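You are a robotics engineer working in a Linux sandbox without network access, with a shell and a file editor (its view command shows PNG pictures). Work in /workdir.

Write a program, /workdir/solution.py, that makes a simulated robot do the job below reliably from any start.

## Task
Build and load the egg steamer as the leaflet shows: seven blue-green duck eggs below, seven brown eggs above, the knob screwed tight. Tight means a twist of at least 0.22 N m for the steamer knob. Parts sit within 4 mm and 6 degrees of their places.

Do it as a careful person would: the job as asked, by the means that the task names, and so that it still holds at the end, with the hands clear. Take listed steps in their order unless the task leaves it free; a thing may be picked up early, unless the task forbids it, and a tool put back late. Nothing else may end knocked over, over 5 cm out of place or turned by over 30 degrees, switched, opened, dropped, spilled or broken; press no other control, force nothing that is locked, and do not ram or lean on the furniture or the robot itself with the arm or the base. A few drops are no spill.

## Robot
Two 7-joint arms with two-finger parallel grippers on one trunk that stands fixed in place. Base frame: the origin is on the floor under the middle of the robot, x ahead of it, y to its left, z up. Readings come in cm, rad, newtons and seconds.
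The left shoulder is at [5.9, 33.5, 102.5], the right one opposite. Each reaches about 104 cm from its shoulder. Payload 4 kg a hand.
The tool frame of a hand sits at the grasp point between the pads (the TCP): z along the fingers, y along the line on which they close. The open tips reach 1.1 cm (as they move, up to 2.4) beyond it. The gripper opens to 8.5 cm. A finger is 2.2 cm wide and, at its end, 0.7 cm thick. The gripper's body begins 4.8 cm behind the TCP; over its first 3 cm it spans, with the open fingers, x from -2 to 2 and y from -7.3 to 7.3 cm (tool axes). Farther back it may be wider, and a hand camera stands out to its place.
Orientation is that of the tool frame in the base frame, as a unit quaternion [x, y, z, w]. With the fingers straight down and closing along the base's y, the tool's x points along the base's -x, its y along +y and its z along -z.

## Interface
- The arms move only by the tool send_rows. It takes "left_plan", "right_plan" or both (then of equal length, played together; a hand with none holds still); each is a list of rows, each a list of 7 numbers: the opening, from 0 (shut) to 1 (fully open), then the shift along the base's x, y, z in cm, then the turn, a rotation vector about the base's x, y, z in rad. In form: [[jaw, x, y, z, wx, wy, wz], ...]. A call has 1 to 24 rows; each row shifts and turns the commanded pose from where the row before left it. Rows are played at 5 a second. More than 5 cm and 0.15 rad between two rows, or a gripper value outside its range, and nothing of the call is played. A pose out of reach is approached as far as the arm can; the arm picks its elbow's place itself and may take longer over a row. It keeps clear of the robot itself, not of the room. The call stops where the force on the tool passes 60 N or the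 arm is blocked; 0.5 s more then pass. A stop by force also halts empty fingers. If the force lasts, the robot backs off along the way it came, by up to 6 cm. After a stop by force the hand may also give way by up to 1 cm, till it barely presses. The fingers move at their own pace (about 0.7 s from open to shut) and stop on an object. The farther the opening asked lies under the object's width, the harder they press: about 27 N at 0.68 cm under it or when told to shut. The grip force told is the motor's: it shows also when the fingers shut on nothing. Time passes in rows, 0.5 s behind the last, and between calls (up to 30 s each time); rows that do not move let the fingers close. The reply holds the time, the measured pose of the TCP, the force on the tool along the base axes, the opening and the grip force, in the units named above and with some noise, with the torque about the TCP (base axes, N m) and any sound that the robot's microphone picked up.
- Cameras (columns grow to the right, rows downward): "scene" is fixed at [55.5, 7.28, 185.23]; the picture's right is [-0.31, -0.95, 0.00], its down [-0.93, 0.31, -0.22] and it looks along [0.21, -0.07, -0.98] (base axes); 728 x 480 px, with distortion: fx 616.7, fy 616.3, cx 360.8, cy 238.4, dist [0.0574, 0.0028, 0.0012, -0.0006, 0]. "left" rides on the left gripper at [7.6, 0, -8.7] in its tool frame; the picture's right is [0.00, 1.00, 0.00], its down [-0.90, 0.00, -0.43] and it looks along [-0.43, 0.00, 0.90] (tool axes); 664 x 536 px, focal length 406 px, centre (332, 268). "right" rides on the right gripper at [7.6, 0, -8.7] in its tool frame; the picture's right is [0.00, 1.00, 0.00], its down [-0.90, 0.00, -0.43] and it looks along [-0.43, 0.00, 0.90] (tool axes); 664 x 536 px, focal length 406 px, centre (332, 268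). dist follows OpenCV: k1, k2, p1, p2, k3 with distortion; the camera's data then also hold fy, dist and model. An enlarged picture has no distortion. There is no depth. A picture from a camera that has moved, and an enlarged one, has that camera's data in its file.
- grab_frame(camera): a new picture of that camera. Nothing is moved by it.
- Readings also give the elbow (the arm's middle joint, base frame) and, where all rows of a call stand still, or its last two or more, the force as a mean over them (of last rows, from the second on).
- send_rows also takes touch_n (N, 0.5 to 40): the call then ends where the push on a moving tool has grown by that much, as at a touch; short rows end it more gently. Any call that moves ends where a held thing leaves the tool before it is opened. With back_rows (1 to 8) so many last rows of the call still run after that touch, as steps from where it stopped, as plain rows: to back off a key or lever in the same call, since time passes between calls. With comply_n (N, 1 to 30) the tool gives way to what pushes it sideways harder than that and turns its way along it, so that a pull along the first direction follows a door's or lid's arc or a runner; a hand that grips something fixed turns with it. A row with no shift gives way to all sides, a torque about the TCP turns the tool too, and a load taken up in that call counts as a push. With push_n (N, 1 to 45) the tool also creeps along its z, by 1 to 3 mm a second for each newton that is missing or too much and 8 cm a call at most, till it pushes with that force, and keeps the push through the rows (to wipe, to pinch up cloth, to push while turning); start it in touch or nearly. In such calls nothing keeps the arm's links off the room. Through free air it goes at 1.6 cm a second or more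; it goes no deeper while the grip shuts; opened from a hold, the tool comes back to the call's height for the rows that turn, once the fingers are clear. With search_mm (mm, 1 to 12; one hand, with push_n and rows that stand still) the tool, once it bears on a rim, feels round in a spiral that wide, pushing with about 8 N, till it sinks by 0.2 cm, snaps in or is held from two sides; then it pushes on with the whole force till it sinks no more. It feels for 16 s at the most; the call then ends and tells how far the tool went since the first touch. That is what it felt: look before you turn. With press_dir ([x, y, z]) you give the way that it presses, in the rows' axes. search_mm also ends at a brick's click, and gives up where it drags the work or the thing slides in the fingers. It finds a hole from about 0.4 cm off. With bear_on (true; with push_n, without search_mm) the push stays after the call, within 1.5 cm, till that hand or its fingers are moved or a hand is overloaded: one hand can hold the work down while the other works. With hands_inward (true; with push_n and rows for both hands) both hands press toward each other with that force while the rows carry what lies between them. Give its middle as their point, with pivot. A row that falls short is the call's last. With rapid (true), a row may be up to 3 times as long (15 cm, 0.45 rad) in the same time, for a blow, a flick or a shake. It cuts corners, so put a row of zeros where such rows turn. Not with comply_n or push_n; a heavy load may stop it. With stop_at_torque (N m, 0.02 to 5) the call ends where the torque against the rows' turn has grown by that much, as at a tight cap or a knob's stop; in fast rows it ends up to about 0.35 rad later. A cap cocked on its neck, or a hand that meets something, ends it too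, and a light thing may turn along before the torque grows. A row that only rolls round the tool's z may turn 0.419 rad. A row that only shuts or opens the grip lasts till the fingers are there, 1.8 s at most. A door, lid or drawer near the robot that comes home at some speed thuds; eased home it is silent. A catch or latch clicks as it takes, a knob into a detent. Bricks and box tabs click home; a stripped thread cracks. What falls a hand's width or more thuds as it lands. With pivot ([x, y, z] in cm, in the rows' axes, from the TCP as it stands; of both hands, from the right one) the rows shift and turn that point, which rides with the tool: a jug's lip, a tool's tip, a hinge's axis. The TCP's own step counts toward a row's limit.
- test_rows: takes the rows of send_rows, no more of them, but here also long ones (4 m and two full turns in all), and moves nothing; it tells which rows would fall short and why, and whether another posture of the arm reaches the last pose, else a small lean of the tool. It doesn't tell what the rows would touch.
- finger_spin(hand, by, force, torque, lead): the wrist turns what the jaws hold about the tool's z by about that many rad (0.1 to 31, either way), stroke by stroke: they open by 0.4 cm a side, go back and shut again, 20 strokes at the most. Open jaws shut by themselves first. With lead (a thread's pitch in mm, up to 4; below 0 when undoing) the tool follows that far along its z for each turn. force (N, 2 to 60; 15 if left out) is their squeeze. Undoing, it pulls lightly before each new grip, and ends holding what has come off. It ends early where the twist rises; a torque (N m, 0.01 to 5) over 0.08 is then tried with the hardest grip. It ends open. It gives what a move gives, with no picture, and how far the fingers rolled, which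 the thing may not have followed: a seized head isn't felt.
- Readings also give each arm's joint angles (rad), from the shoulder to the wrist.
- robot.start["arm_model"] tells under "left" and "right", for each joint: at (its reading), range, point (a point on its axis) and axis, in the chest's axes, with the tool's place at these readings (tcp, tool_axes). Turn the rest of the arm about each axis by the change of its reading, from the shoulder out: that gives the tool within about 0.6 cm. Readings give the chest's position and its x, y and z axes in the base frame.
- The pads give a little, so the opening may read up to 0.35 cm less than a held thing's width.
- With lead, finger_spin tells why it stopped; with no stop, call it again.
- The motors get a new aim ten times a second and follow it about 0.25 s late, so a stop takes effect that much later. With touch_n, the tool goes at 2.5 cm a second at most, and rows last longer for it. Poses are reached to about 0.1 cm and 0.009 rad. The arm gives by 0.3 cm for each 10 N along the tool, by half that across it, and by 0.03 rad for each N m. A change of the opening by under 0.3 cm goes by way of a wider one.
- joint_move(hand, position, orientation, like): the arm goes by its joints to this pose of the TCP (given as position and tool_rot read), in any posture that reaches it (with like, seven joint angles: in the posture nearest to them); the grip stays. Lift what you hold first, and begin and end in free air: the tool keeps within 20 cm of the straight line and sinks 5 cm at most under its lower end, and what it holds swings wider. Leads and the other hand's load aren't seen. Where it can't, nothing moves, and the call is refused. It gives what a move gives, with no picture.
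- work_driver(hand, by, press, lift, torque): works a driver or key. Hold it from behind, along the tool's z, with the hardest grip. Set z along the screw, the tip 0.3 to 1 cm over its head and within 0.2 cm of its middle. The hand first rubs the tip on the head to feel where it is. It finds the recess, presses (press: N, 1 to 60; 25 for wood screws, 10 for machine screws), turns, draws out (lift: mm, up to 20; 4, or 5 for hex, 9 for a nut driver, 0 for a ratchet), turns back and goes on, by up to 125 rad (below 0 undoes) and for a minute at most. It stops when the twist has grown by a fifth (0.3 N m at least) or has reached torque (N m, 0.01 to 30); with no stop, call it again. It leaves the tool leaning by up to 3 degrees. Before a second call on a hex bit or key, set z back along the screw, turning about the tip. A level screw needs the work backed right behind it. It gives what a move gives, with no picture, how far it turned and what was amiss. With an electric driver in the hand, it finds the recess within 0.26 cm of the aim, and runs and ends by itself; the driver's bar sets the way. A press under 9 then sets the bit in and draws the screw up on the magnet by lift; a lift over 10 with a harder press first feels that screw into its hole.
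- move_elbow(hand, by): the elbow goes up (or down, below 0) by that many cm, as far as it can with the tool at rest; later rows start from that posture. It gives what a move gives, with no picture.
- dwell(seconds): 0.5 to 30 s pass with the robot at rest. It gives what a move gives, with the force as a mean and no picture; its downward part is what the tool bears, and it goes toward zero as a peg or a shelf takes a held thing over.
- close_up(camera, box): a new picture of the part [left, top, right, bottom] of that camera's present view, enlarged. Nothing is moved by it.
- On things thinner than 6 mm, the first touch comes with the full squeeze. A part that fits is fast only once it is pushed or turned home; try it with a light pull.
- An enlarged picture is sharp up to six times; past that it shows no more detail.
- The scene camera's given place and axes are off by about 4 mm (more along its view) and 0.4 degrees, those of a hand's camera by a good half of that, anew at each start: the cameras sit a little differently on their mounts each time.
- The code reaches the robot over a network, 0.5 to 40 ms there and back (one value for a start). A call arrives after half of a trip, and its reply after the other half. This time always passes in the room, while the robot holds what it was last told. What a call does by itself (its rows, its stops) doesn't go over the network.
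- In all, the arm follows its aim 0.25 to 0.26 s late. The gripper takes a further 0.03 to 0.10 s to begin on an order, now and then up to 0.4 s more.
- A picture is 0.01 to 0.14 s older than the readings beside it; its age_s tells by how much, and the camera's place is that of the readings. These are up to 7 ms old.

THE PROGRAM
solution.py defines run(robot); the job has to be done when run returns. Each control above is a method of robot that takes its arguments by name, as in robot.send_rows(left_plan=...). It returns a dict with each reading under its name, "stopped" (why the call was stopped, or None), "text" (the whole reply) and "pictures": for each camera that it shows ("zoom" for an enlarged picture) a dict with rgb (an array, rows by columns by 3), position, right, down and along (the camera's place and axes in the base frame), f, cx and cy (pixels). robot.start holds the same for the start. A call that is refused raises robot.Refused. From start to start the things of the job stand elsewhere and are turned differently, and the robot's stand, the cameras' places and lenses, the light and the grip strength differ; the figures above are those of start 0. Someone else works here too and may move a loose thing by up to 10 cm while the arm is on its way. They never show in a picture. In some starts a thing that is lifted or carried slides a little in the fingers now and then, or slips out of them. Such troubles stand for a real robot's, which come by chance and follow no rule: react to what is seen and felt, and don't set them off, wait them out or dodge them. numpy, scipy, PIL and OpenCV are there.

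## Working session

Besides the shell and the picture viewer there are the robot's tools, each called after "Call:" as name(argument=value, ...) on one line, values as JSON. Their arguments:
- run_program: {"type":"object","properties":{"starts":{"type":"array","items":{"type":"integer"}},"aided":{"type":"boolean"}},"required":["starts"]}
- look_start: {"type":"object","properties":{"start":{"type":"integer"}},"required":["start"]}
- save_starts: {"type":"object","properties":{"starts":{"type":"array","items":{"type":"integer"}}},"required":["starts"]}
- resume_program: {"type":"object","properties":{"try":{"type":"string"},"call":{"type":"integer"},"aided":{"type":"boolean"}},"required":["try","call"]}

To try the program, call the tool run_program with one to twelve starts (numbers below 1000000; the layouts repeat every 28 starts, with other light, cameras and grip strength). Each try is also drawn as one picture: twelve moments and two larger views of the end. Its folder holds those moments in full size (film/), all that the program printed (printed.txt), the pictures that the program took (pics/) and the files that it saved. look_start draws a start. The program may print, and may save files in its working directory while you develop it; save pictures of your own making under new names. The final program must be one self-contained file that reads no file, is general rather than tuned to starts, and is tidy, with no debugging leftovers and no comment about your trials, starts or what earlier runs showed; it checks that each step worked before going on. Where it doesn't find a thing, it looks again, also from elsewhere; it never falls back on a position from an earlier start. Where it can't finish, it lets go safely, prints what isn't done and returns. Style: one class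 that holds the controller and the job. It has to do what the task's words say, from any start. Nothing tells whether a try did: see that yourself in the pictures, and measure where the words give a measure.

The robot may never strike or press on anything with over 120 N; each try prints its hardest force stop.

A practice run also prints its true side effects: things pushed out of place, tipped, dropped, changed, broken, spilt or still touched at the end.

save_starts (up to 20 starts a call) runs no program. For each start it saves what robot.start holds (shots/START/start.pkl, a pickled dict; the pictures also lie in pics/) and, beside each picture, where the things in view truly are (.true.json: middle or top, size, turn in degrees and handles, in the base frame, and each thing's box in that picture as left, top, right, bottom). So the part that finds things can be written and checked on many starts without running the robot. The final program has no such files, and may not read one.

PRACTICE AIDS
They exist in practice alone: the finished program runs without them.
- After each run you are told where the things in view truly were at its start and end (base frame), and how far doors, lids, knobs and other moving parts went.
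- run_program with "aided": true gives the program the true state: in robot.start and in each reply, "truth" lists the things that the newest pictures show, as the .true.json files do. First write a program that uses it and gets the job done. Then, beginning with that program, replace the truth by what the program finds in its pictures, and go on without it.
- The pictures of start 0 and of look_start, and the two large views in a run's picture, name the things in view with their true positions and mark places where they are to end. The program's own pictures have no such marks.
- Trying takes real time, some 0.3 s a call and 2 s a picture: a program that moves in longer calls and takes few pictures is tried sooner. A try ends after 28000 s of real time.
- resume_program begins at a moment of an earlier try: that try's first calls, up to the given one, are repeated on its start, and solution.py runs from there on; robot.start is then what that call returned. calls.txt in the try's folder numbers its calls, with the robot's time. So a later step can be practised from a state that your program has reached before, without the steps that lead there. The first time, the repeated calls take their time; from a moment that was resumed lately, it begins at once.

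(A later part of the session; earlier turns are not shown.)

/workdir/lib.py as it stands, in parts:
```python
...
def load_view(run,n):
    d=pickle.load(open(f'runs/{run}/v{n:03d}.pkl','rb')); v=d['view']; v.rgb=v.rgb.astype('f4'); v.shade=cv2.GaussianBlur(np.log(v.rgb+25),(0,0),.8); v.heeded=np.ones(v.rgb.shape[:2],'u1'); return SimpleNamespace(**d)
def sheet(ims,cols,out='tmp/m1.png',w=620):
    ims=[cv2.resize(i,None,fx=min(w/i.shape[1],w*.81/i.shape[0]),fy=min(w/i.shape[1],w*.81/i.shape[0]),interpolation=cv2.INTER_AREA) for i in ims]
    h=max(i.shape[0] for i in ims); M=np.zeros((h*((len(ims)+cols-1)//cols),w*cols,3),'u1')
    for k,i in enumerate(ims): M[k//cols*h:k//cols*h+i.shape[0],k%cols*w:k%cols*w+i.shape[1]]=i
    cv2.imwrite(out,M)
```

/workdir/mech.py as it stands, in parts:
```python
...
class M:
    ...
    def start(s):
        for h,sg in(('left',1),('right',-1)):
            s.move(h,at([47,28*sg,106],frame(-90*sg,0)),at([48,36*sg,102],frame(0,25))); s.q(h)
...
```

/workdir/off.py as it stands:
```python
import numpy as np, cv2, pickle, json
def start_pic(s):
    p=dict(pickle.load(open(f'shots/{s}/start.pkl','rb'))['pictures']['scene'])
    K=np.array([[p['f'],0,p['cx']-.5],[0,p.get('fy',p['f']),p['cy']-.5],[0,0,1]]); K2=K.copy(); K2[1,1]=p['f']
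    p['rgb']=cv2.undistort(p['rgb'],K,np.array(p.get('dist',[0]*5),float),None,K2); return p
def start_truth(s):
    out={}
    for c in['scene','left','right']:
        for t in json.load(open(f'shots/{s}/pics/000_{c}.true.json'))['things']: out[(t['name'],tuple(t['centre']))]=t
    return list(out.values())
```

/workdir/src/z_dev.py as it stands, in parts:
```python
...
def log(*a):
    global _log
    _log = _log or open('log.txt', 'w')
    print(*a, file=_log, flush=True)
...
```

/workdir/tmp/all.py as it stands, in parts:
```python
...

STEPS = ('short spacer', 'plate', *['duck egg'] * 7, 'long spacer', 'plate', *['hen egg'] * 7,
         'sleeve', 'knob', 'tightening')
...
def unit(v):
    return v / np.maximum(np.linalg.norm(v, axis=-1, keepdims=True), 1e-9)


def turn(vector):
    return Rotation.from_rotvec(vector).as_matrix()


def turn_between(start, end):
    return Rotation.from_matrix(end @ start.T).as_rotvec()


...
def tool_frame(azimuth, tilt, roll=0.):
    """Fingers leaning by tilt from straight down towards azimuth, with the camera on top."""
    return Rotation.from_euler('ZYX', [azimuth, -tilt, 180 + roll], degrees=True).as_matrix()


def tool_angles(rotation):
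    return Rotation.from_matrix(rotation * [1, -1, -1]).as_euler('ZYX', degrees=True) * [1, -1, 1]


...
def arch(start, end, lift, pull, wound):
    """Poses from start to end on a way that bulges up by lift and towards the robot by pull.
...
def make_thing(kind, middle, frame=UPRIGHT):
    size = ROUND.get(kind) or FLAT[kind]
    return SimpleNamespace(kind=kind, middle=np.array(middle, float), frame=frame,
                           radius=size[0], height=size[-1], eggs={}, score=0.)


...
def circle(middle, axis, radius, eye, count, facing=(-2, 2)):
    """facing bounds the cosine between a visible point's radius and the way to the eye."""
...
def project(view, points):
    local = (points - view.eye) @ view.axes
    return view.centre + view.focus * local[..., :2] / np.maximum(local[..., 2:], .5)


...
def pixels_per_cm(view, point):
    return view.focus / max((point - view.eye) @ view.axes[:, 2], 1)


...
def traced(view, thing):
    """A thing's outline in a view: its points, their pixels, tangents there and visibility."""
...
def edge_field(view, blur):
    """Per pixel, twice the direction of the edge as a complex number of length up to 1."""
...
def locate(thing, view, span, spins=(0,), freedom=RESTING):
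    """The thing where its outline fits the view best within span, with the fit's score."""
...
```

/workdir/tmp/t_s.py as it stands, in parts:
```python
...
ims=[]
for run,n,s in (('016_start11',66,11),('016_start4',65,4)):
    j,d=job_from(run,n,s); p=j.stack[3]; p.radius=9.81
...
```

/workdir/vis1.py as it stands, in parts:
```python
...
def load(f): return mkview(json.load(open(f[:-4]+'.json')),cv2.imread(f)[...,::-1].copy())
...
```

View /workdir/tmp/m1.png

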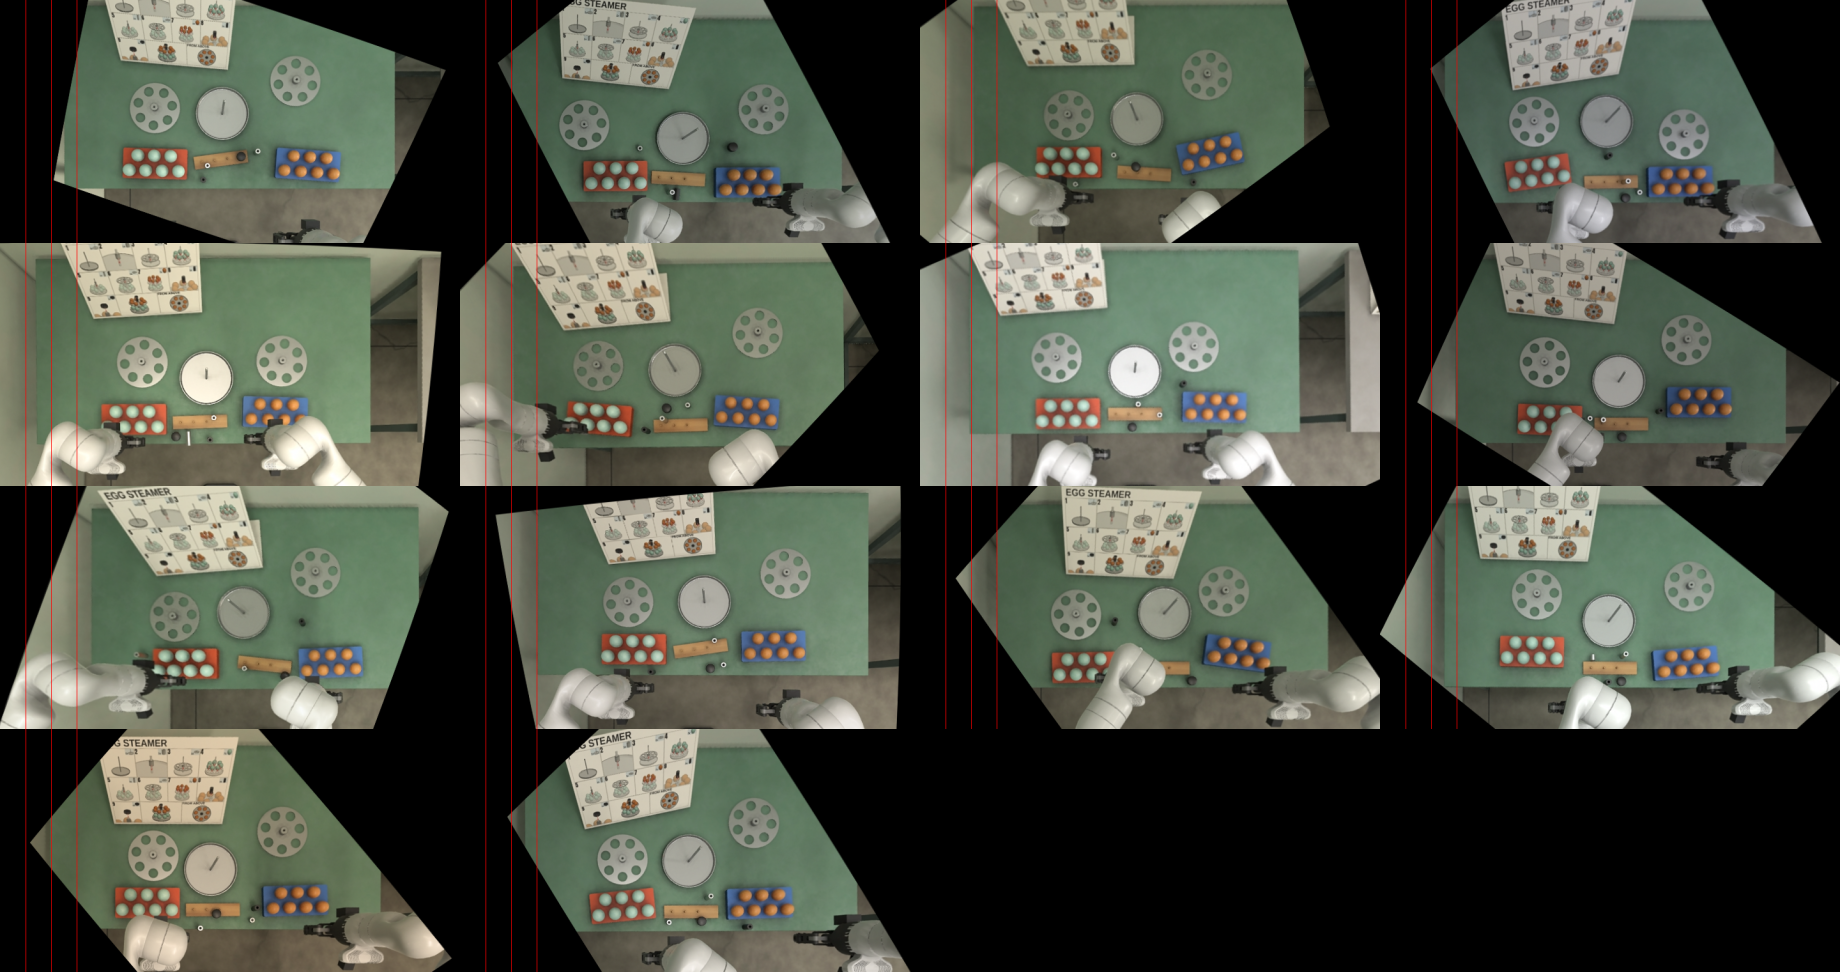

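```bash
cd /workdir && cat > tmp/t_ik.py <<'E'
from lib import *
import sys,re
M=pickle.load(open('shots/0/start.pkl','rb'))['arm_model']
def fk(h,q):
    m=M[h]; P=np.array(m['point']+[m['tcp']],float)+[0,0,102.5]; A=np.vstack([unit(np.array(m['axis'],float)),m['tool_axes']])
    for i in range(7):
        R=turn(A[i]*(q[i]-m['at'][i])); P[i+1:]=P[i]+(P[i+1:]-P[i])@R.T; A[i+1:]=A[i+1:]@R.T
    return P,A
def follow(h,q,path,k=0,rest=np.zeros(7),damp=.02,W=np.ones(7)):
    q=q.copy()
    for p,r in path:
        for it in range(3):
            P,A=fk(h,q); J=np.vstack([np.cross(A[:7],P[7]-P[:7]).T/100,A[:7].T])
            e=np.r_[(p-P[7])/100,turn_between(A[7:].T,r)]
            Ji=(W[:,None]*J.T)@np.linalg.inv((J*W)@J.T+damp**2*np.eye(6))
            q+=Ji@e+k*(np.eye(7)-Ji@J)@(rest-q); q=np.clip(q,*np.array(M[h]['range']).T)
    return q
data=[]
for s in (56,57,58,59,61,62,63,67):
    prev={}
    for l in open(f'runs/018_start{s}/log.txt'):
        m=re.search(r't=(\S+) (\S+) ([lr]) n=(\d+) \[(.*?)\] \[(.*?)\].* q\[(.*?)\]',l)
        if m:
            h={'l':'left','r':'right'}[m.group(3)]; a=np.array(m.group(6).split(),float)
            cur=((np.array(m.group(5).split(),float),tool_frame(*a)),np.array(m.group(7).split(),float))
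            if h in prev and m.group(2)=='send_' and np.linalg.norm(cur[0][0]-prev[h][0][0])>12 and abs(tool_angles(prev[h][0][1])[0])<150: data.append((h,prev[h],cur,int(m.group(4))))
            prev[h]=cur
print(len(data)); data=data[::4]
if __name__=='__main__':
  for k,damp,rest in ((0,.02,0),(0,.05,0),(.005,.02,0),(.02,.02,0),(.005,.02,1)):
    E=[];D=[]
    for h,a,b,n in data:
        q=follow(h,a[1],arch(a[0],b[0],6,0,0)[1::2],k,np.array(M[h]['at'])*rest,damp)
        E.append(np.linalg.norm(fk(h,q)[0][3]-fk(h,b[1])[0][3])); D.append(np.abs(q-b[1]).max())
    print(k,damp,rest,np.percentile(E,[25,50,75,90]),np.percentile(D,[25,50,75,90]))
E
./py tmp/t_ik.py
```

```text
474
0 0.02 0 [1.31 1.87 2.48 3.86] [0.05 0.08 0.13 0.26]
0 0.05 0 [1.32 1.82 2.4  3.76] [0.05 0.08 0.12 0.23]
0.005 0.02 0 [1.47 2.06 3.85 5.52] [0.07 0.11 0.21 0.36]
0.02 0.02 0 [ 1.89  3.11  5.8  16.22] [0.14 0.23 0.45 1.07]
0.005 0.02 1 [1.54 2.19 3.82 7.18] [0.09 0.14 0.26 0.42]
```

```bash
cd /workdir && cat > tmp/t_x.py <<'E'
from lib import *
ims=[]
for run,n,c in (('018_start67',12,(62.5,6.8)),('016_start11',12,(62.5,6.8))):
    d=load_view(run,n); v=d.view
    p=locate(make_thing('short spacer',(*c,74.94),turn([0,np.pi/2,0])),v,.5,range(0,180,5))
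    pts,px,tg,seen=traced(v,p); s=pixels_per_cm(v,p.middle); print(s)
    f=edge_field(v,.035*s); q=np.rint(px).astype(int); a=-(f[q[:,1],q[:,0]]*(tg[:,0]-1j*tg[:,1])**2).real
    c0=(project(v,p.middle)-2*s).astype(int); w=int(4*s); K=600/w
    for base in (v.rgb[...,::-1], np.dstack([255*np.abs(f)]*3)):
        im=cv2.resize(base[c0[1]:c0[1]+w,c0[0]:c0[0]+w].astype('u1'),(600,600),interpolation=cv2.INTER_CUBIC)
        for pp,aa,ss in zip(px,a,seen):
            if ss: cv2.circle(im,tuple(((pp-c0+.5)*K).astype(int).tolist()),2,(0,255,0) if aa>.6 else (0,255,255) if aa>.3 else (0,0,255),-1)
        ims.append(im)
sheet(ims,4,w=480)
E
./py tmp/t_x.py
```

```text
43.98652356402339
44.99102051403317
```

View /workdir/tmp/m1.png

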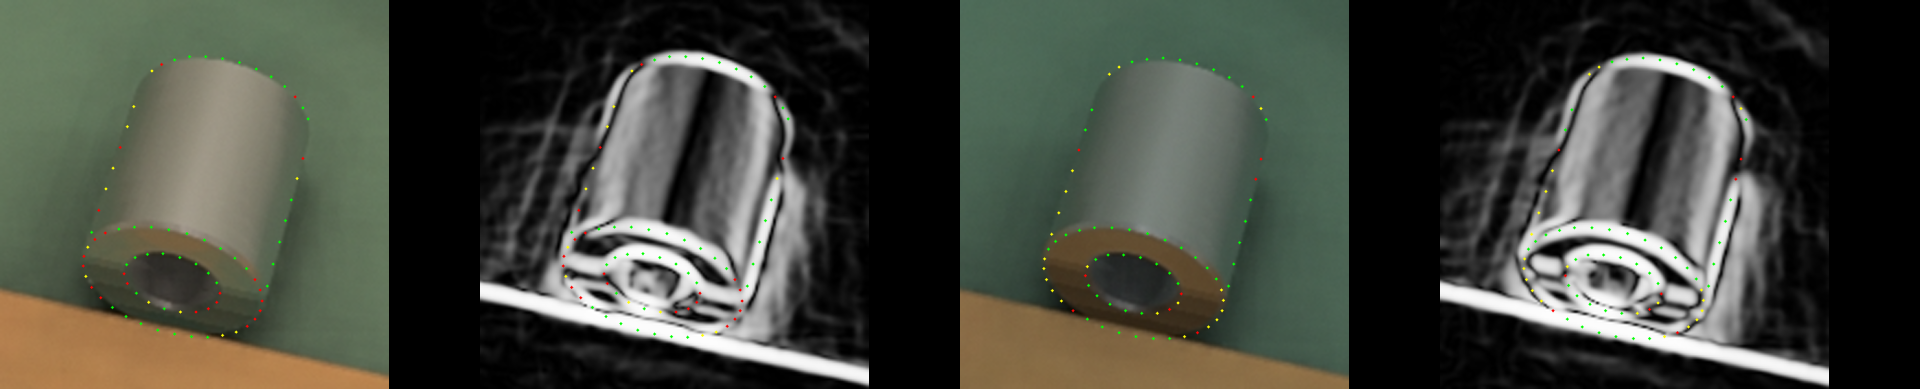

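```bash
cd /workdir && ./mk && wc -l src/*.py && cat src/a_geometry.py src/b_vision.py
```

```text
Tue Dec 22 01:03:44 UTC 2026
  335 src/a_geometry.py
  249 src/b_vision.py
  132 src/c_survey.py
  151 src/d_motion.py
  192 src/e_looking.py
  337 src/f_job.py
  109 src/z_dev.py
 1505 total
"""Builds and loads the egg steamer with two arms.

Lengths are in cm and angles in degrees, unless a name says otherwise. A pose is a pair
(position, rotation matrix). A thing has a middle and a frame whose z is its axis.
"""
from contextlib import suppress
from itertools import product
from types import SimpleNamespace

import cv2
import numpy as np
from scipy.spatial.transform import Rotation

STEPS = ('short spacer', 'plate', *['duck egg'] * 7, 'long spacer', 'plate', *['hen egg'] * 7,
         'sleeve', 'knob', 'tightening')
SIDES = {'left': 1, 'right': -1}
UP = np.array([0., 0., 1.])
UPRIGHT = np.eye(3)

# Radius and height of the round things; half length, half width and height of the flat ones.
ROUND = {'foot': (10.25, 1.4), 'rod': (.39, 18.25), 'plate': (9.81, 2.),
         'short spacer': (.94, 2.2), 'long spacer': (.94, 5.5), 'sleeve': (1.08, 4.45),
         'knob': (1.77, 2.3), 'duck egg': (2.34, 6.), 'hen egg': (2.17, 5.6),
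         'unknown': (2., 6.3)}
FLAT = {'red tray': (12.6, 6., 2.4), 'blue tray': (12.6, 6., 2.4), 'board': (10.5, 2.5, .8)}
SMALL_PARTS = ('short spacer', 'long spacer', 'sleeve', 'knob')
TABLE_HEIGHT = 74.
FOOT_FLOOR = .8
PLATE_THICKNESS, HUB_RADIUS, HOLE_RADIUS, HOLE_CIRCLE, HOLE_ANGLE = .25, 1.29, 1.88, 6.8, 360 / 7
HOLE_PLAY = 2.5
THREAD_PITCH = .125
# N m: the most that a freely running knob resists with, and what counts as tight.
RUNNING_TORQUE, TIGHT_TORQUE = .13, .22
# Height of an egg's middle over the table when it is in its tray, and over a plate that bears it.
EGG_IN_TRAY = {'duck egg': 3.83, 'hen egg': 3.45}
EGG_IN_PLATE = {'duck egg': 1.49, 'hen egg': 1.08}
EGG_WAIST = .35

# Colours as log(green / red) and log(green / blue): the table's, and the others' less the table's.
TABLE_COLOUR = (.2, .2)
COLOURS = {'table': (0, 0), 'grey': (-.2, -.12), 'duck egg': (-.07, -.1), 'brown': (-.58, .32),
           'red tray': (-.88, .07), 'blue tray': (.03, -.52)}
EGG_COLOUR = {'duck egg': 'duck egg', 'hen egg': 'brown'}
SPECK_HEIGHT = TABLE_HEIGHT + 2
MAP_STEP = .25
MAP = np.stack(np.meshgrid(np.arange(42, 116, MAP_STEP), np.arange(-68, 68, MAP_STEP),
                           indexing='ij'), -1)

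# How freely a fit may shift a thing along x, y, z (cm) and turn it about them (rad).
RESTING = np.array([1, 1, .005, .001, .001, .2])
ROCKING = np.array([1, 1, .03, .04, .04, .2])
IN_HAND = np.array([.15, .15, .25, .03, .03, .03])
MOUNTING = np.array([.4, .4, .4, .008, .008, .008])

WRIST_BACK, UPPER_ARM, FOREARM = 31., 42.1, 31.4
EASY_JOINTS = [0, .25, 0, 1.75, 0, 1, 0]
PARKED = {hand: np.array([38., 43 * side, 98]) for hand, side in SIDES.items()}
OPEN = 8.5
HOVER = 6.


# For each kind: the angles between the fingers and its axis that suit it, the best first; how
# far the pads may reach past its axis; and how far under its width the jaws are told to shut.
GRIPS = {'short spacer': ((52, 60, 68), (1.2, .8), .8), 'long spacer': ((52, 60, 42, 68), (1.2, .8), .8),
         'sleeve': ((52, 60, 42, 68, 30), (1.2, .8), .8), 'plate': ((52,), (1.4,), .8),
         'knob': ((45, 55, 32), (1.7, 1.2), 1.), 'duck egg': ((35,), (1.5, 1.25, 1.), .5),
         'hen egg': ((35,), (1.6, 1.25), .5)}


# ---------------------------------------------------------------- geometry

def unit(v):
    return v / np.maximum(np.linalg.norm(v, axis=-1, keepdims=True), 1e-9)


def turn(vector):
    return Rotation.from_rotvec(vector).as_matrix()


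def turn_between(start, end):
    return Rotation.from_matrix(end @ start.T).as_rotvec()


def spin(angle):
    return turn(np.radians(angle) * UP)


def heading(angle):
    return np.array([np.cos(np.radians(angle)), np.sin(np.radians(angle)), 0.])


def bearing(v):
    return np.degrees(np.arctan2(v[1], v[0]))


def wrap(angle, period=360.):
    return (angle + period / 2) % period - period / 2


def apart(a, b):
    """Level distance between two points."""
    return np.hypot(a[0] - b[0], a[1] - b[1])


def tool_frame(azimuth, tilt, roll=0.):
    """Fingers leaning by tilt from straight down towards azimuth, with the camera on top."""
    return Rotation.from_euler('ZYX', [azimuth, -tilt, 180 + roll], degrees=True).as_matrix()


def tool_angles(rotation):
    return Rotation.from_matrix(rotation * [1, -1, -1]).as_euler('ZYX', degrees=True) * [1, -1, 1]


def backed(pose, distance):
    return pose[0] - distance * pose[1][:, 2], pose[1]


def raised(pose, height):
    return pose[0] + height * UP, pose[1]


def swung(pose, pivot, angle):
    return pivot + spin(angle) @ (pose[0] - pivot), spin(angle) @ pose[1]


def arch(start, end, lift, pull, wound):
    """Poses from start to end on a way that bulges up by lift and towards the robot by pull.

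    wound is roughly the azimuth at the start, counted on past a half turn.
    """
    first, last = tool_angles(start[1]), tool_angles(end[1])
    first[0] = wound + wrap(first[0] - wound)
    return [(start[0] + share * (end[0] - start[0]) + bulge * np.array([-pull, 0, lift]),
             tool_frame(*(first + share * (last - first))))
            for phase in np.linspace(0, np.pi, 25)[1:]
            for share, bulge in [((1 - np.cos(phase)) / 2, np.sin(phase))]]


def paced(path, step):
    """Poses along a path, at most step apart and closer together at both of its ends."""
    legs = [(b[0] - a[0], turn_between(a[1], b[1])) for a, b in zip(path, path[1:])]
    marks = np.cumsum([0] + [max(np.linalg.norm(shift) / step, 1e-6,
                                 np.linalg.norm(rotation) / min(.14, .07 * step))
                             for shift, rotation in legs])
    pace = np.zeros(0)
    while pace.sum() < marks[-1]:
        k = np.arange(len(pace) + 1)
        pace = np.minimum(np.minimum(.5 + k / 2, .15 * 2. ** k[::-1]), 1)
    poses = []
    for place in np.interp(np.cumsum(pace) / pace.sum(), marks / marks[-1], range(len(path))):
        k = min(int(place), len(legs) - 1)
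        poses.append((path[k][0] + (place - k) * legs[k][0],
                      turn((place - k) * legs[k][1]) @ path[k][1]))
    return poses


def strain(shoulder, pose):
    """Near 0 for a pose that is easy for the arm, 1 and more for one at its limits."""
    arm = backed(pose, WRIST_BACK)[0] - shoulder
    length = np.linalg.norm(arm)
    cosine = (FOREARM ** 2 + length ** 2 - UPPER_ARM ** 2) / (2 * FOREARM * length)
    forearm = turn(np.arccos(np.clip(cosine, -1, 1)) * unit(np.cross(UP, arm))) @ unit(arm)
    bend = np.degrees(np.arccos(np.clip(forearm @ pose[1][:, 2], -1, 1)))
    twist = min(abs(tool_angles(pose[1])[0] - bearing(arm)), 190)
    return max(((length - 50) / 22.5) ** 6, (bend / 108) ** 4, (twist / 200) ** 2)


# ---------------------------------------------------------------- things

def make_thing(kind, middle, frame=UPRIGHT):
    size = ROUND.get(kind) or FLAT[kind]
    return SimpleNamespace(kind=kind, middle=np.array(middle, float), frame=frame,
                           radius=size[0], height=size[-1], eggs={}, score=0.)


def changed(original, **changes):
    return SimpleNamespace(**{**vars(original), **changes})


def moved(thing, x):
    return changed(thing, middle=thing.middle + x[:3], frame=turn(x[3:]) @ thing.frame)


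def along(thing, height):
    """The point of a thing's axis at that height over its middle."""
    return thing.middle + height * thing.frame[:, 2]


def bottom(thing):
    return along(thing, -thing.height / 2)[2]


def top(thing):
    return along(thing, thing.height / 2)[2]


def flipped(thing):
    return changed(thing, frame=thing.frame * [1, -1, -1])


def is_lying(thing):
    return abs(thing.frame[2, 2]) < .7


def hole(plate, index):
    return (along(plate, PLATE_THICKNESS - plate.height / 2)
            + HOLE_CIRCLE * plate.frame @ heading(index * HOLE_ANGLE))


def egg_in(plate, index, kind):
    middle = hole(plate, index) + EGG_IN_PLATE[kind] * plate.frame[:, 2]
    return make_thing(kind, middle, plate.frame)


def eggs_of(plate):
    return [egg_in(plate, index, kind) for index, kind in plate.eggs.items()]


def solids(thing):
    """A thing as cylinders and boxes: (middle, half sizes, rounding of the edges)."""
    half = thing.height / 2
    if thing.kind == 'plate':
        return [(along(thing, PLATE_THICKNESS / 2 - half), (thing.radius, PLATE_THICKNESS / 2), 0),
                (thing.middle, (HUB_RADIUS, half), 0)]
    if thing.kind == 'foot':
        rim = [(thing.middle + 9.9 * heading(a), (.5, half), 0) for a in range(90, 271, 15)]
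        return [(along(thing, FOOT_FLOOR / 2 - half), (thing.radius, FOOT_FLOOR / 2), 0), *rim]
    if thing.kind in FLAT:
        pegs = [(along(thing, .95) + x * thing.frame[:, 0], (.35, .55), 0)
                for x in (-7.5, -2.5, 2.5, 7.5) if thing.kind == 'board']
        return [(thing.middle, (*FLAT[thing.kind][:2], half), 0), *pegs]
    return [(thing.middle, (thing.radius, half), thing.radius if thing.kind in EGG_IN_TRAY else 0)]


def gaps(balls, thing):
    """Distance of each ball (x, y, z, radius) from a thing."""
    result = np.inf
    for middle, sizes, rounding in solids(thing):
        local = np.abs((balls[..., :3] - middle) @ thing.frame)
        if len(sizes) == 2:
            local = np.stack([np.hypot(local[..., 0], local[..., 1]), local[..., 2]], -1)
        beyond = local - sizes + rounding
        result = np.minimum(result, np.linalg.norm(np.maximum(beyond, 0), axis=-1)
                            + np.minimum(beyond.max(-1), 0) - rounding)
    return result - balls[..., 3]


def chain(start, end, radius, count):
    return np.c_[np.linspace(start, end, count), np.full(count, radius)]


def balls_of(thing):
    """Balls (x, y, z, radius) that roughly fill a thing."""
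    if thing.radius > 9:
        radius = thing.height / 2 if thing.kind in FLAT else .7
        spots = np.array([[x, y, radius - thing.height / 2]
                          for x, y in product(np.arange(-12, 12.1, 1.2), repeat=2)])
        balls = np.c_[thing.middle + spots @ thing.frame.T, np.full(len(spots), radius)]
        if thing.kind in FLAT:
            return balls[(np.abs(spots) < np.array(FLAT[thing.kind]) - [.5, .5, 0]).all(1)]
        return balls[np.hypot(*spots.T[:2]) < thing.radius - .4]
    span = max(thing.height / 2 - thing.radius, 0)
    return chain(along(thing, -span), along(thing, span), thing.radius,
                 2 + int(2 * span / thing.radius))


def finger_tip(width):
    return np.sqrt(5.7 ** 2 - (width / 2 - .5) ** 2) - 3.3


def hand_balls(width):
    """Balls that cover the gripper, its camera and the wrist, in the tool frame."""
    y, z = width / 2, finger_tip(width)
    links = [((y + .35, z - .35), (y + .35, z - 3.4), .38, 6, (-.75, 0, .75)),
             ((y + .9, z - 1.05), (y + .9, z - 3.75), .42, 5, (-.35, .35)),
             ((1.3, -7.9), (y + .8, z - 4.3), .7, 6, (-1.3, 0, 1.3)),
             ((y + 1.7, z - 4.6), (y + 2.6, z - 5.1), .8, 2, (-.7, .7)),
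             ((y + 2.6, z - 5.1), (6.3, -7.8), .9, 4, (-.6, .6)),
             ((5.2, -8.4), (4, -8.6), 1.2, 2, (0,)),
             ((0, -6.9), (2, -8.6), 2.2, 2, (0,)),
             ((.5, -9.8), (.5, -11.3), 1.9, 2, (-3.9,)),
             ((0, -15.5), (2.5, -15.5), 2.4, 2, (6,))]
    return np.vstack([chain((x, side * a[0], a[1]), (x, side * b[0], b[1]), radius, count)
                      for a, b, radius, count, xs in links for x in xs for side in (1, -1)]
                     + [chain((0, 0, -17), (0, 0, -WRIST_BACK), 5, 5),
                        [[0, 0, -13.5, 4.3], [8.2, 0, -10, 2.1], [5.5, 0, -12, .9]]])


def at_poses(balls, poses):
    """Balls given in the tool frame, at each of the poses."""
    return np.vstack([np.c_[p + balls[:, :3] @ r.T, balls[:, 3]] for p, r in poses])


def grip_width(thing):
    return 2 * (HUB_RADIUS if thing.kind == 'plate' else thing.radius)


def gripped(thing, tilt, depth):
    """The thing in the tool frame, held with its axis at tilt to the fingers.

    The pads' leading corners reach past its axis by depth, and their lower corners stay
    above whatever it will come to rest on.
    """
    sine, cosine = np.sin(np.radians(tilt)), np.cos(np.radians(tilt))
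    axis, forward = np.array([sine, 0, -cosine]), np.array([cosine, 0, sine])
    slant = np.clip(depth * (cosine ** 2 - sine ** 2) / max(2 * sine * cosine, .01), -1, .9)
    if thing.kind in EGG_IN_TRAY:
        level = thing.height / 2 + EGG_WAIST
        slant = min(slant, EGG_WAIST + EGG_IN_PLATE[thing.kind] - .3 - 2.2 * sine)
    else:
        floor = PLATE_THICKNESS + .05 if thing.kind == 'plate' else 0
        level = max(thing.height - 1.2, floor + .25 + 2.2 * sine + slant)
    pinch = [1.1, 0, finger_tip(grip_width(thing))] - depth * forward + slant * axis
    return changed(thing, middle=pinch - (level - thing.height / 2) * axis,
                   frame=np.c_[forward, np.cross(axis, forward), axis])


def holding_pose(hold, middle, forward, axis=UP):
    """The tool's pose that brings a held thing to middle and axis, leaning towards forward."""
    own_axis = hold.frame[:, 2]
    own_forward = unit(np.cross(own_axis, [0, 1, 0]))
    forward = unit(forward - (forward @ axis) * axis)
    rotation = (np.c_[forward, np.cross(axis, forward), axis]
                @ np.c_[own_forward, np.cross(own_axis, own_forward), own_axis].T)
    return middle - rotation @ hold.middle, rotation


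def in_room(hold, pose):
    return changed(hold, middle=pose[0] + pose[1] @ hold.middle, frame=pose[1] @ hold.frame)


def in_tool(thing, pose):
    return changed(thing, middle=(thing.middle - pose[0]) @ pose[1], frame=pose[1].T @ thing.frame)


# ---------------------------------------------------------------- outlines
# An outline is an array of points, each with its tangent and a flag for being in sight.

def circle(middle, axis, radius, eye, count, facing=(-2, 2)):
    """facing bounds the cosine between a visible point's radius and the way to the eye."""
    near = unit(eye - middle - ((eye - middle) @ axis) * axis + [1e-6, 2e-6, 0])
    angle = np.linspace(0, 2 * np.pi, count, endpoint=False)[:, None]
    spoke = np.cos(angle) * near + np.sin(angle) * np.cross(axis, near)
    seen = (facing[0] < np.cos(angle)) & (np.cos(angle) < facing[1])
    return np.hstack([middle + radius * spoke, np.cross(axis, spoke), seen])


def flanks(thing, radius, low, high, eye, count, seen=True):
    axis = thing.frame[:, 2]
    across = eye - thing.middle - ((eye - thing.middle) @ axis) * axis
    near, cosine = unit(across), min(radius / (np.linalg.norm(across) + 1e-9), 1)
    side = np.sqrt(1 - cosine ** 2) * np.cross(axis, near)
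    spine = np.linspace(along(thing, low), along(thing, high), count + 2)[1:-1]
    points = np.vstack([spine + radius * (cosine * near + sign * side) for sign in (1, -1)])
    return np.c_[points, np.tile([*axis, seen and cosine < .8], (2 * count, 1))]


def drum(thing, radius, low, high, eye, top_radius=None, bore=None):
    """Outline of a cylinder, with the mouth of its bore."""
    axis = thing.frame[:, 2]
    across = np.linalg.norm(np.cross(eye - thing.middle, axis))
    slope = unit(eye - thing.middle) @ axis
    parts = [flanks(thing, radius, low, high, eye, 2 + int(2.5 * (high - low)))]
    for height, sign, rim in ((high, 1, top_radius or radius), (low, -1, radius)):
        middle = along(thing, height)
        faces = sign * unit(eye - middle) @ axis > .12
        parts.append(circle(middle, axis, rim, eye, 32, (-2 if faces else rim / across + .15, 2)))
        if bore:
            parts.append(circle(middle, axis, bore, eye, 18, (-2 if sign * slope > .3 else 2, 2)))
    return np.vstack(parts)


def egg_outline(egg, eye):
    axis = egg.frame[:, 2]
    level = -np.cos(np.linspace(0, np.pi, 41))
    radii = .99 * egg.radius * np.sqrt(1 - level ** 2) * (1 + .13 * level)
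    heights = level * egg.height / 2
    slopes = np.arctan2(-np.gradient(radii), np.gradient(heights))
    ring = circle(egg.middle, unit(egg.middle - eye), 1, egg.middle + [.1, 1, 0], 48)
    normals = ring[:, :3] - egg.middle
    for _ in range(3):
        slope = np.arcsin(np.clip(normals @ axis, -1, 1))
        points = (egg.middle + np.outer(np.interp(slope, slopes, heights), axis)
                  + np.interp(slope, slopes, radii)[:, None]
                  * unit(normals - np.outer(normals @ axis, axis)))
        rays = unit(points - eye)
        normals = unit(normals - (normals * rays).sum(1, keepdims=True) * rays)
    above_seat = (points - egg.middle)[:, 2] > (-egg.height if is_lying(egg) else -1)
    return np.c_[points, np.cross(normals, rays), above_seat]


def outline(thing, eye):
    axis, half = thing.frame[:, 2], thing.height / 2
    if thing.kind in EGG_IN_TRAY:
        return egg_outline(thing, eye)
    if thing.kind in FLAT:
        corners = np.array([[1, 1, 0], [-1, 1, 0], [-1, -1, 0], [1, -1, 0]]) * FLAT[thing.kind]
        corners = along(thing, half) + corners @ thing.frame.T
        return np.vstack([np.c_[np.linspace(a, b, 18)[1:-1], np.tile([*unit(b - a), 1], (16, 1))]
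                          for a, b in zip(corners, np.roll(corners, 1, 0))])
    if thing.kind == 'foot':
        return circle(along(thing, half), axis, thing.radius, eye, 90)
    if thing.kind == 'rod':
        return np.vstack([circle(along(thing, half - .1), axis, thing.radius, eye, 32, (-2, 0)),
                          circle(along(thing, half), axis, .28, eye, 12, (0, 2)),
                          flanks(thing, thing.radius, half - 3.5, half - .1, eye, 8)])
    if thing.kind == 'plate':
        across = np.linalg.norm(np.cross(eye - thing.middle, axis))
        rim = circle(along(thing, PLATE_THICKNESS - half), axis, thing.radius, eye, 90,
                     (-2, .25 + thing.radius / across))
        return np.vstack([rim] + [egg_outline(egg, eye)[::2] for egg in eggs_of(thing)]
                         + [circle(hole(thing, k), axis, HOLE_RADIUS, eye, 30, (-.3, 2))
                            for k in range(7) if k not in thing.eggs])
    if thing.kind == 'knob':
        from_side = unit(eye - thing.middle) @ axis < .3
        return np.vstack([drum(thing, thing.radius, .5 - half, half - .28, eye, top_radius=1.68),
                          flanks(thing, 1., -half, .5 - half, eye, 3, from_side)])
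    return drum(thing, thing.radius - .02, -half, half, eye, bore=.49)


# ---------------------------------------------------------------- pictures

def make_view(picture, blockers=np.zeros((0, 4))):
    axes = np.c_[picture['right'], picture['down'], picture['along']]
    rgb = picture['rgb'].astype('f4')
    return SimpleNamespace(
        rgb=rgb, shade=cv2.GaussianBlur(np.log(rgb + 25), (0, 0), .8), fields={},
        eye=np.array(picture['position'], float), axes=Rotation.from_matrix(axes).as_matrix(),
        focus=picture['f'], centre=np.array([picture['cx'], picture['cy']]) - .5,
        size=np.array(rgb.shape[1::-1]), blockers=blockers, heeded=np.ones(rgb.shape[:2], 'u1'))


def carried(view, pose):
    """A view given in the tool frame, with the tool at that pose."""
    return changed(view, eye=pose[0] + pose[1] @ view.eye, axes=pose[1] @ view.axes,
                   blockers=at_poses(view.blockers, [pose]))


def remounted(view, x):
    return changed(view, eye=view.eye + view.axes @ x[:3], axes=view.axes @ turn(x[3:]))


def wiped(view, thing):
    """The view without the edges of a thing and those right beside it."""
    hull = cv2.convexHull(np.rint(project(view, outline(thing, view.eye)[:, :3])).astype('i4'))
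    heeded = cv2.fillConvexPoly(view.heeded.copy(), hull, 0)
    cv2.polylines(heeded, [hull], True, 0, 1 + int(.4 * pixels_per_cm(view, thing.middle)))
    return changed(view, heeded=heeded, fields={})


def project(view, points):
    local = (points - view.eye) @ view.axes
    return view.centre + view.focus * local[..., :2] / np.maximum(local[..., 2:], .5)


def at_height(view, points, height):
    """Where the lines of sight through the points pass that height."""
    return view.eye + (points - view.eye) * (height - view.eye[2]) / (points - view.eye)[..., 2:]


def laid(thing, view):
    """The thing lying on the table, on the line of sight through its middle."""
    return changed(thing, middle=at_height(view, thing.middle, TABLE_HEIGHT + thing.radius),
                   frame=turn([0, np.pi / 2, 0]))


def pixels_per_cm(view, point):
    return view.focus / max((point - view.eye) @ view.axes[:, 2], 1)


def hidden(eye, points, balls):
    """Which of the points have one of the balls between them and the eye."""
    middles = balls[:, :3] - eye
    distances = np.linalg.norm(middles, axis=1)
    ahead = unit(points - eye) @ middles.T
    return ((distances ** 2 - ahead ** 2 < (balls[:, 3] + .08) ** 2) & (ahead > 0)
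            & (ahead < np.linalg.norm(points - eye, axis=1)[:, None])
            & (distances > balls[:, 3] + 1)).any(1)


def in_sight(view, points):
    pixels = project(view, points)
    framed = ((pixels > 3) & (pixels < view.size - 4)).all(1)
    return framed & ~hidden(view.eye, points, view.blockers)


def sample(image, pixels):
    pixels = pixels.astype('f4')
    return cv2.remap(image, pixels[..., 0], pixels[..., 1], cv2.INTER_LINEAR,
                     borderMode=cv2.BORDER_REPLICATE)


def traced(view, thing):
    """A thing's outline in a view: its points, their pixels, tangents there and visibility."""
    line = outline(thing, view.eye)
    points = line[:, :3]
    pixels = project(view, points)
    tangents = unit(project(view, points + .01 * line[:, 3:6]) - pixels)
    seen = (line[:, 6] > 0) & in_sight(view, points)
    enough = seen.sum() > (.4 if thing.radius < 2 else .15) * line[:, 6].sum()
    return points, pixels, tangents, seen & enough


def edge_field(view, blur):
    """Per pixel, twice the direction of the edge as a complex number of length up to 1."""
    blur = round(max(blur, .8), 1)
    if blur not in view.fields:
        smooth = cv2.GaussianBlur(view.shade, (0, 0), blur)
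        slope = np.gradient(smooth, axis=1) + 1j * np.gradient(smooth, axis=0)
        weak = .04 / np.hypot(blur, .8)
        field = view.heeded * (slope ** 2).sum(2) / ((np.abs(slope) ** 2).sum(2) + weak ** 2)
        view.fields[blur] = np.pad(field[1:-1, 1:-1], 1)
    return view.fields[blur]


def agreement(view, thing, blur, shifts=np.zeros((1, 3))):
    """How well the picture's edges follow the outline, from -1 to 1, for each shift of it."""
    points, _, tangents, seen = traced(view, thing)
    if not seen.any():
        return np.zeros(len(shifts))
    field = edge_field(view, blur * pixels_per_cm(view, thing.middle))
    pixels = np.rint(np.clip(project(view, points[seen] + shifts[:, None]), 0, view.size - 1))
    found = field[pixels[..., 1].astype(int), pixels[..., 0].astype(int)]
    return -(found * (tangents[seen, 0] - 1j * tangents[seen, 1]) ** 2).real.mean(1)


def nearest_edges(view, thing, reach):
    """For each point of an outline: the edge beside it, its normal per cm, and a weight."""
    _, pixels, tangents, seen = traced(view, thing)
    normals = tangents[:, ::-1] * [1, -1]
    scale = pixels_per_cm(view, thing.middle)
    reach = max(reach * scale, 1.5)
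    steps = np.arange(-np.ceil(reach) - 2, np.ceil(reach) + 2.1, .5)
    across = pixels[:, None] + steps[:, None] * normals[:, None]
    profile = sum(sample(view.shade, across + k * tangents[:, None]) for k in (-1.5, 0, 1.5)) / 3
    slope = np.linalg.norm(profile[:, 2:] - profile[:, :-2], axis=2)
    before, here, after, steps = slope[:, :-2], slope[:, 1:-1], slope[:, 2:], steps[2:-2]
    merit = np.sqrt(here) * (here >= np.maximum(before, after)) * np.exp(-(steps / reach) ** 2 / 2)
    best = np.arange(len(merit)), merit.argmax(1)
    before, here, after = before[best], here[best], after[best]
    offset = steps[best[1]] + np.clip(
        (before - after) / np.minimum(before - 2 * here + after, -1e-9), -1, 1) / 4
    weights = seen * here ** 2 / (here ** 2 + .02 ** 2) * min(scale / 20, 1) ** 2
    return pixels + offset[:, None] * normals, normals / scale, weights


def fit(scene, freedom, reaches):
    """The parameters x for which the outlines of scene(x), pairs of view and thing, fit best."""
    x = np.zeros(len(freedom))
    for reach in reaches:
        edges, normals, weights = map(np.concatenate, zip(
            *(nearest_edges(view, thing, reach) for view, thing in scene(x))))

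        def misfit(trial):
            pixels = np.vstack([project(view, outline(thing, view.eye)[:, :3])
                                for view, thing in scene(trial)])
            return ((pixels - edges) * normals).sum(1)

        error = misfit(x)
        slopes = np.array([misfit(x + 1e-4 * e) - error for e in np.eye(len(x))]).T / 1e-4
        step = np.zeros(len(x))
        for _ in range(6):
            trust = weights / (1 + ((error + slopes @ step) / (reach / 3)) ** 2) / .08 ** 2
            step = -np.linalg.solve((slopes.T * trust) @ slopes + np.diag(freedom ** -2.),
                                    slopes.T @ (trust * error) + x / freedom ** 2)
        x += step
    return x


def locate(thing, view, span, spins=(0,), freedom=RESTING):
    """The thing where its outline fits the view best within span, with the fit's score."""
    step = np.clip(span / 10, .07, .25)
    grid = np.array([[x, y, 0] for x, y in product(np.arange(-span, span + .01, step), repeat=2)])
    turned = [changed(thing, frame=spin(angle) @ thing.frame) for angle in spins]
    scores = (np.array([agreement(view, trial, .8 * step, grid) for trial in turned])
              - .03 * np.linalg.norm(grid, axis=1) / span)
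    which, where = np.unravel_index(scores.argmax(), scores.shape)
    rough = changed(turned[which], middle=thing.middle + grid[where])
    found = moved(rough, fit(lambda x: [(view, moved(rough, x))], freedom,
                             [max(2.5 * step, .25), max(1.2 * step, .15), .1]))
    found.score = agreement(view, found, .035)[0]
    return found
```

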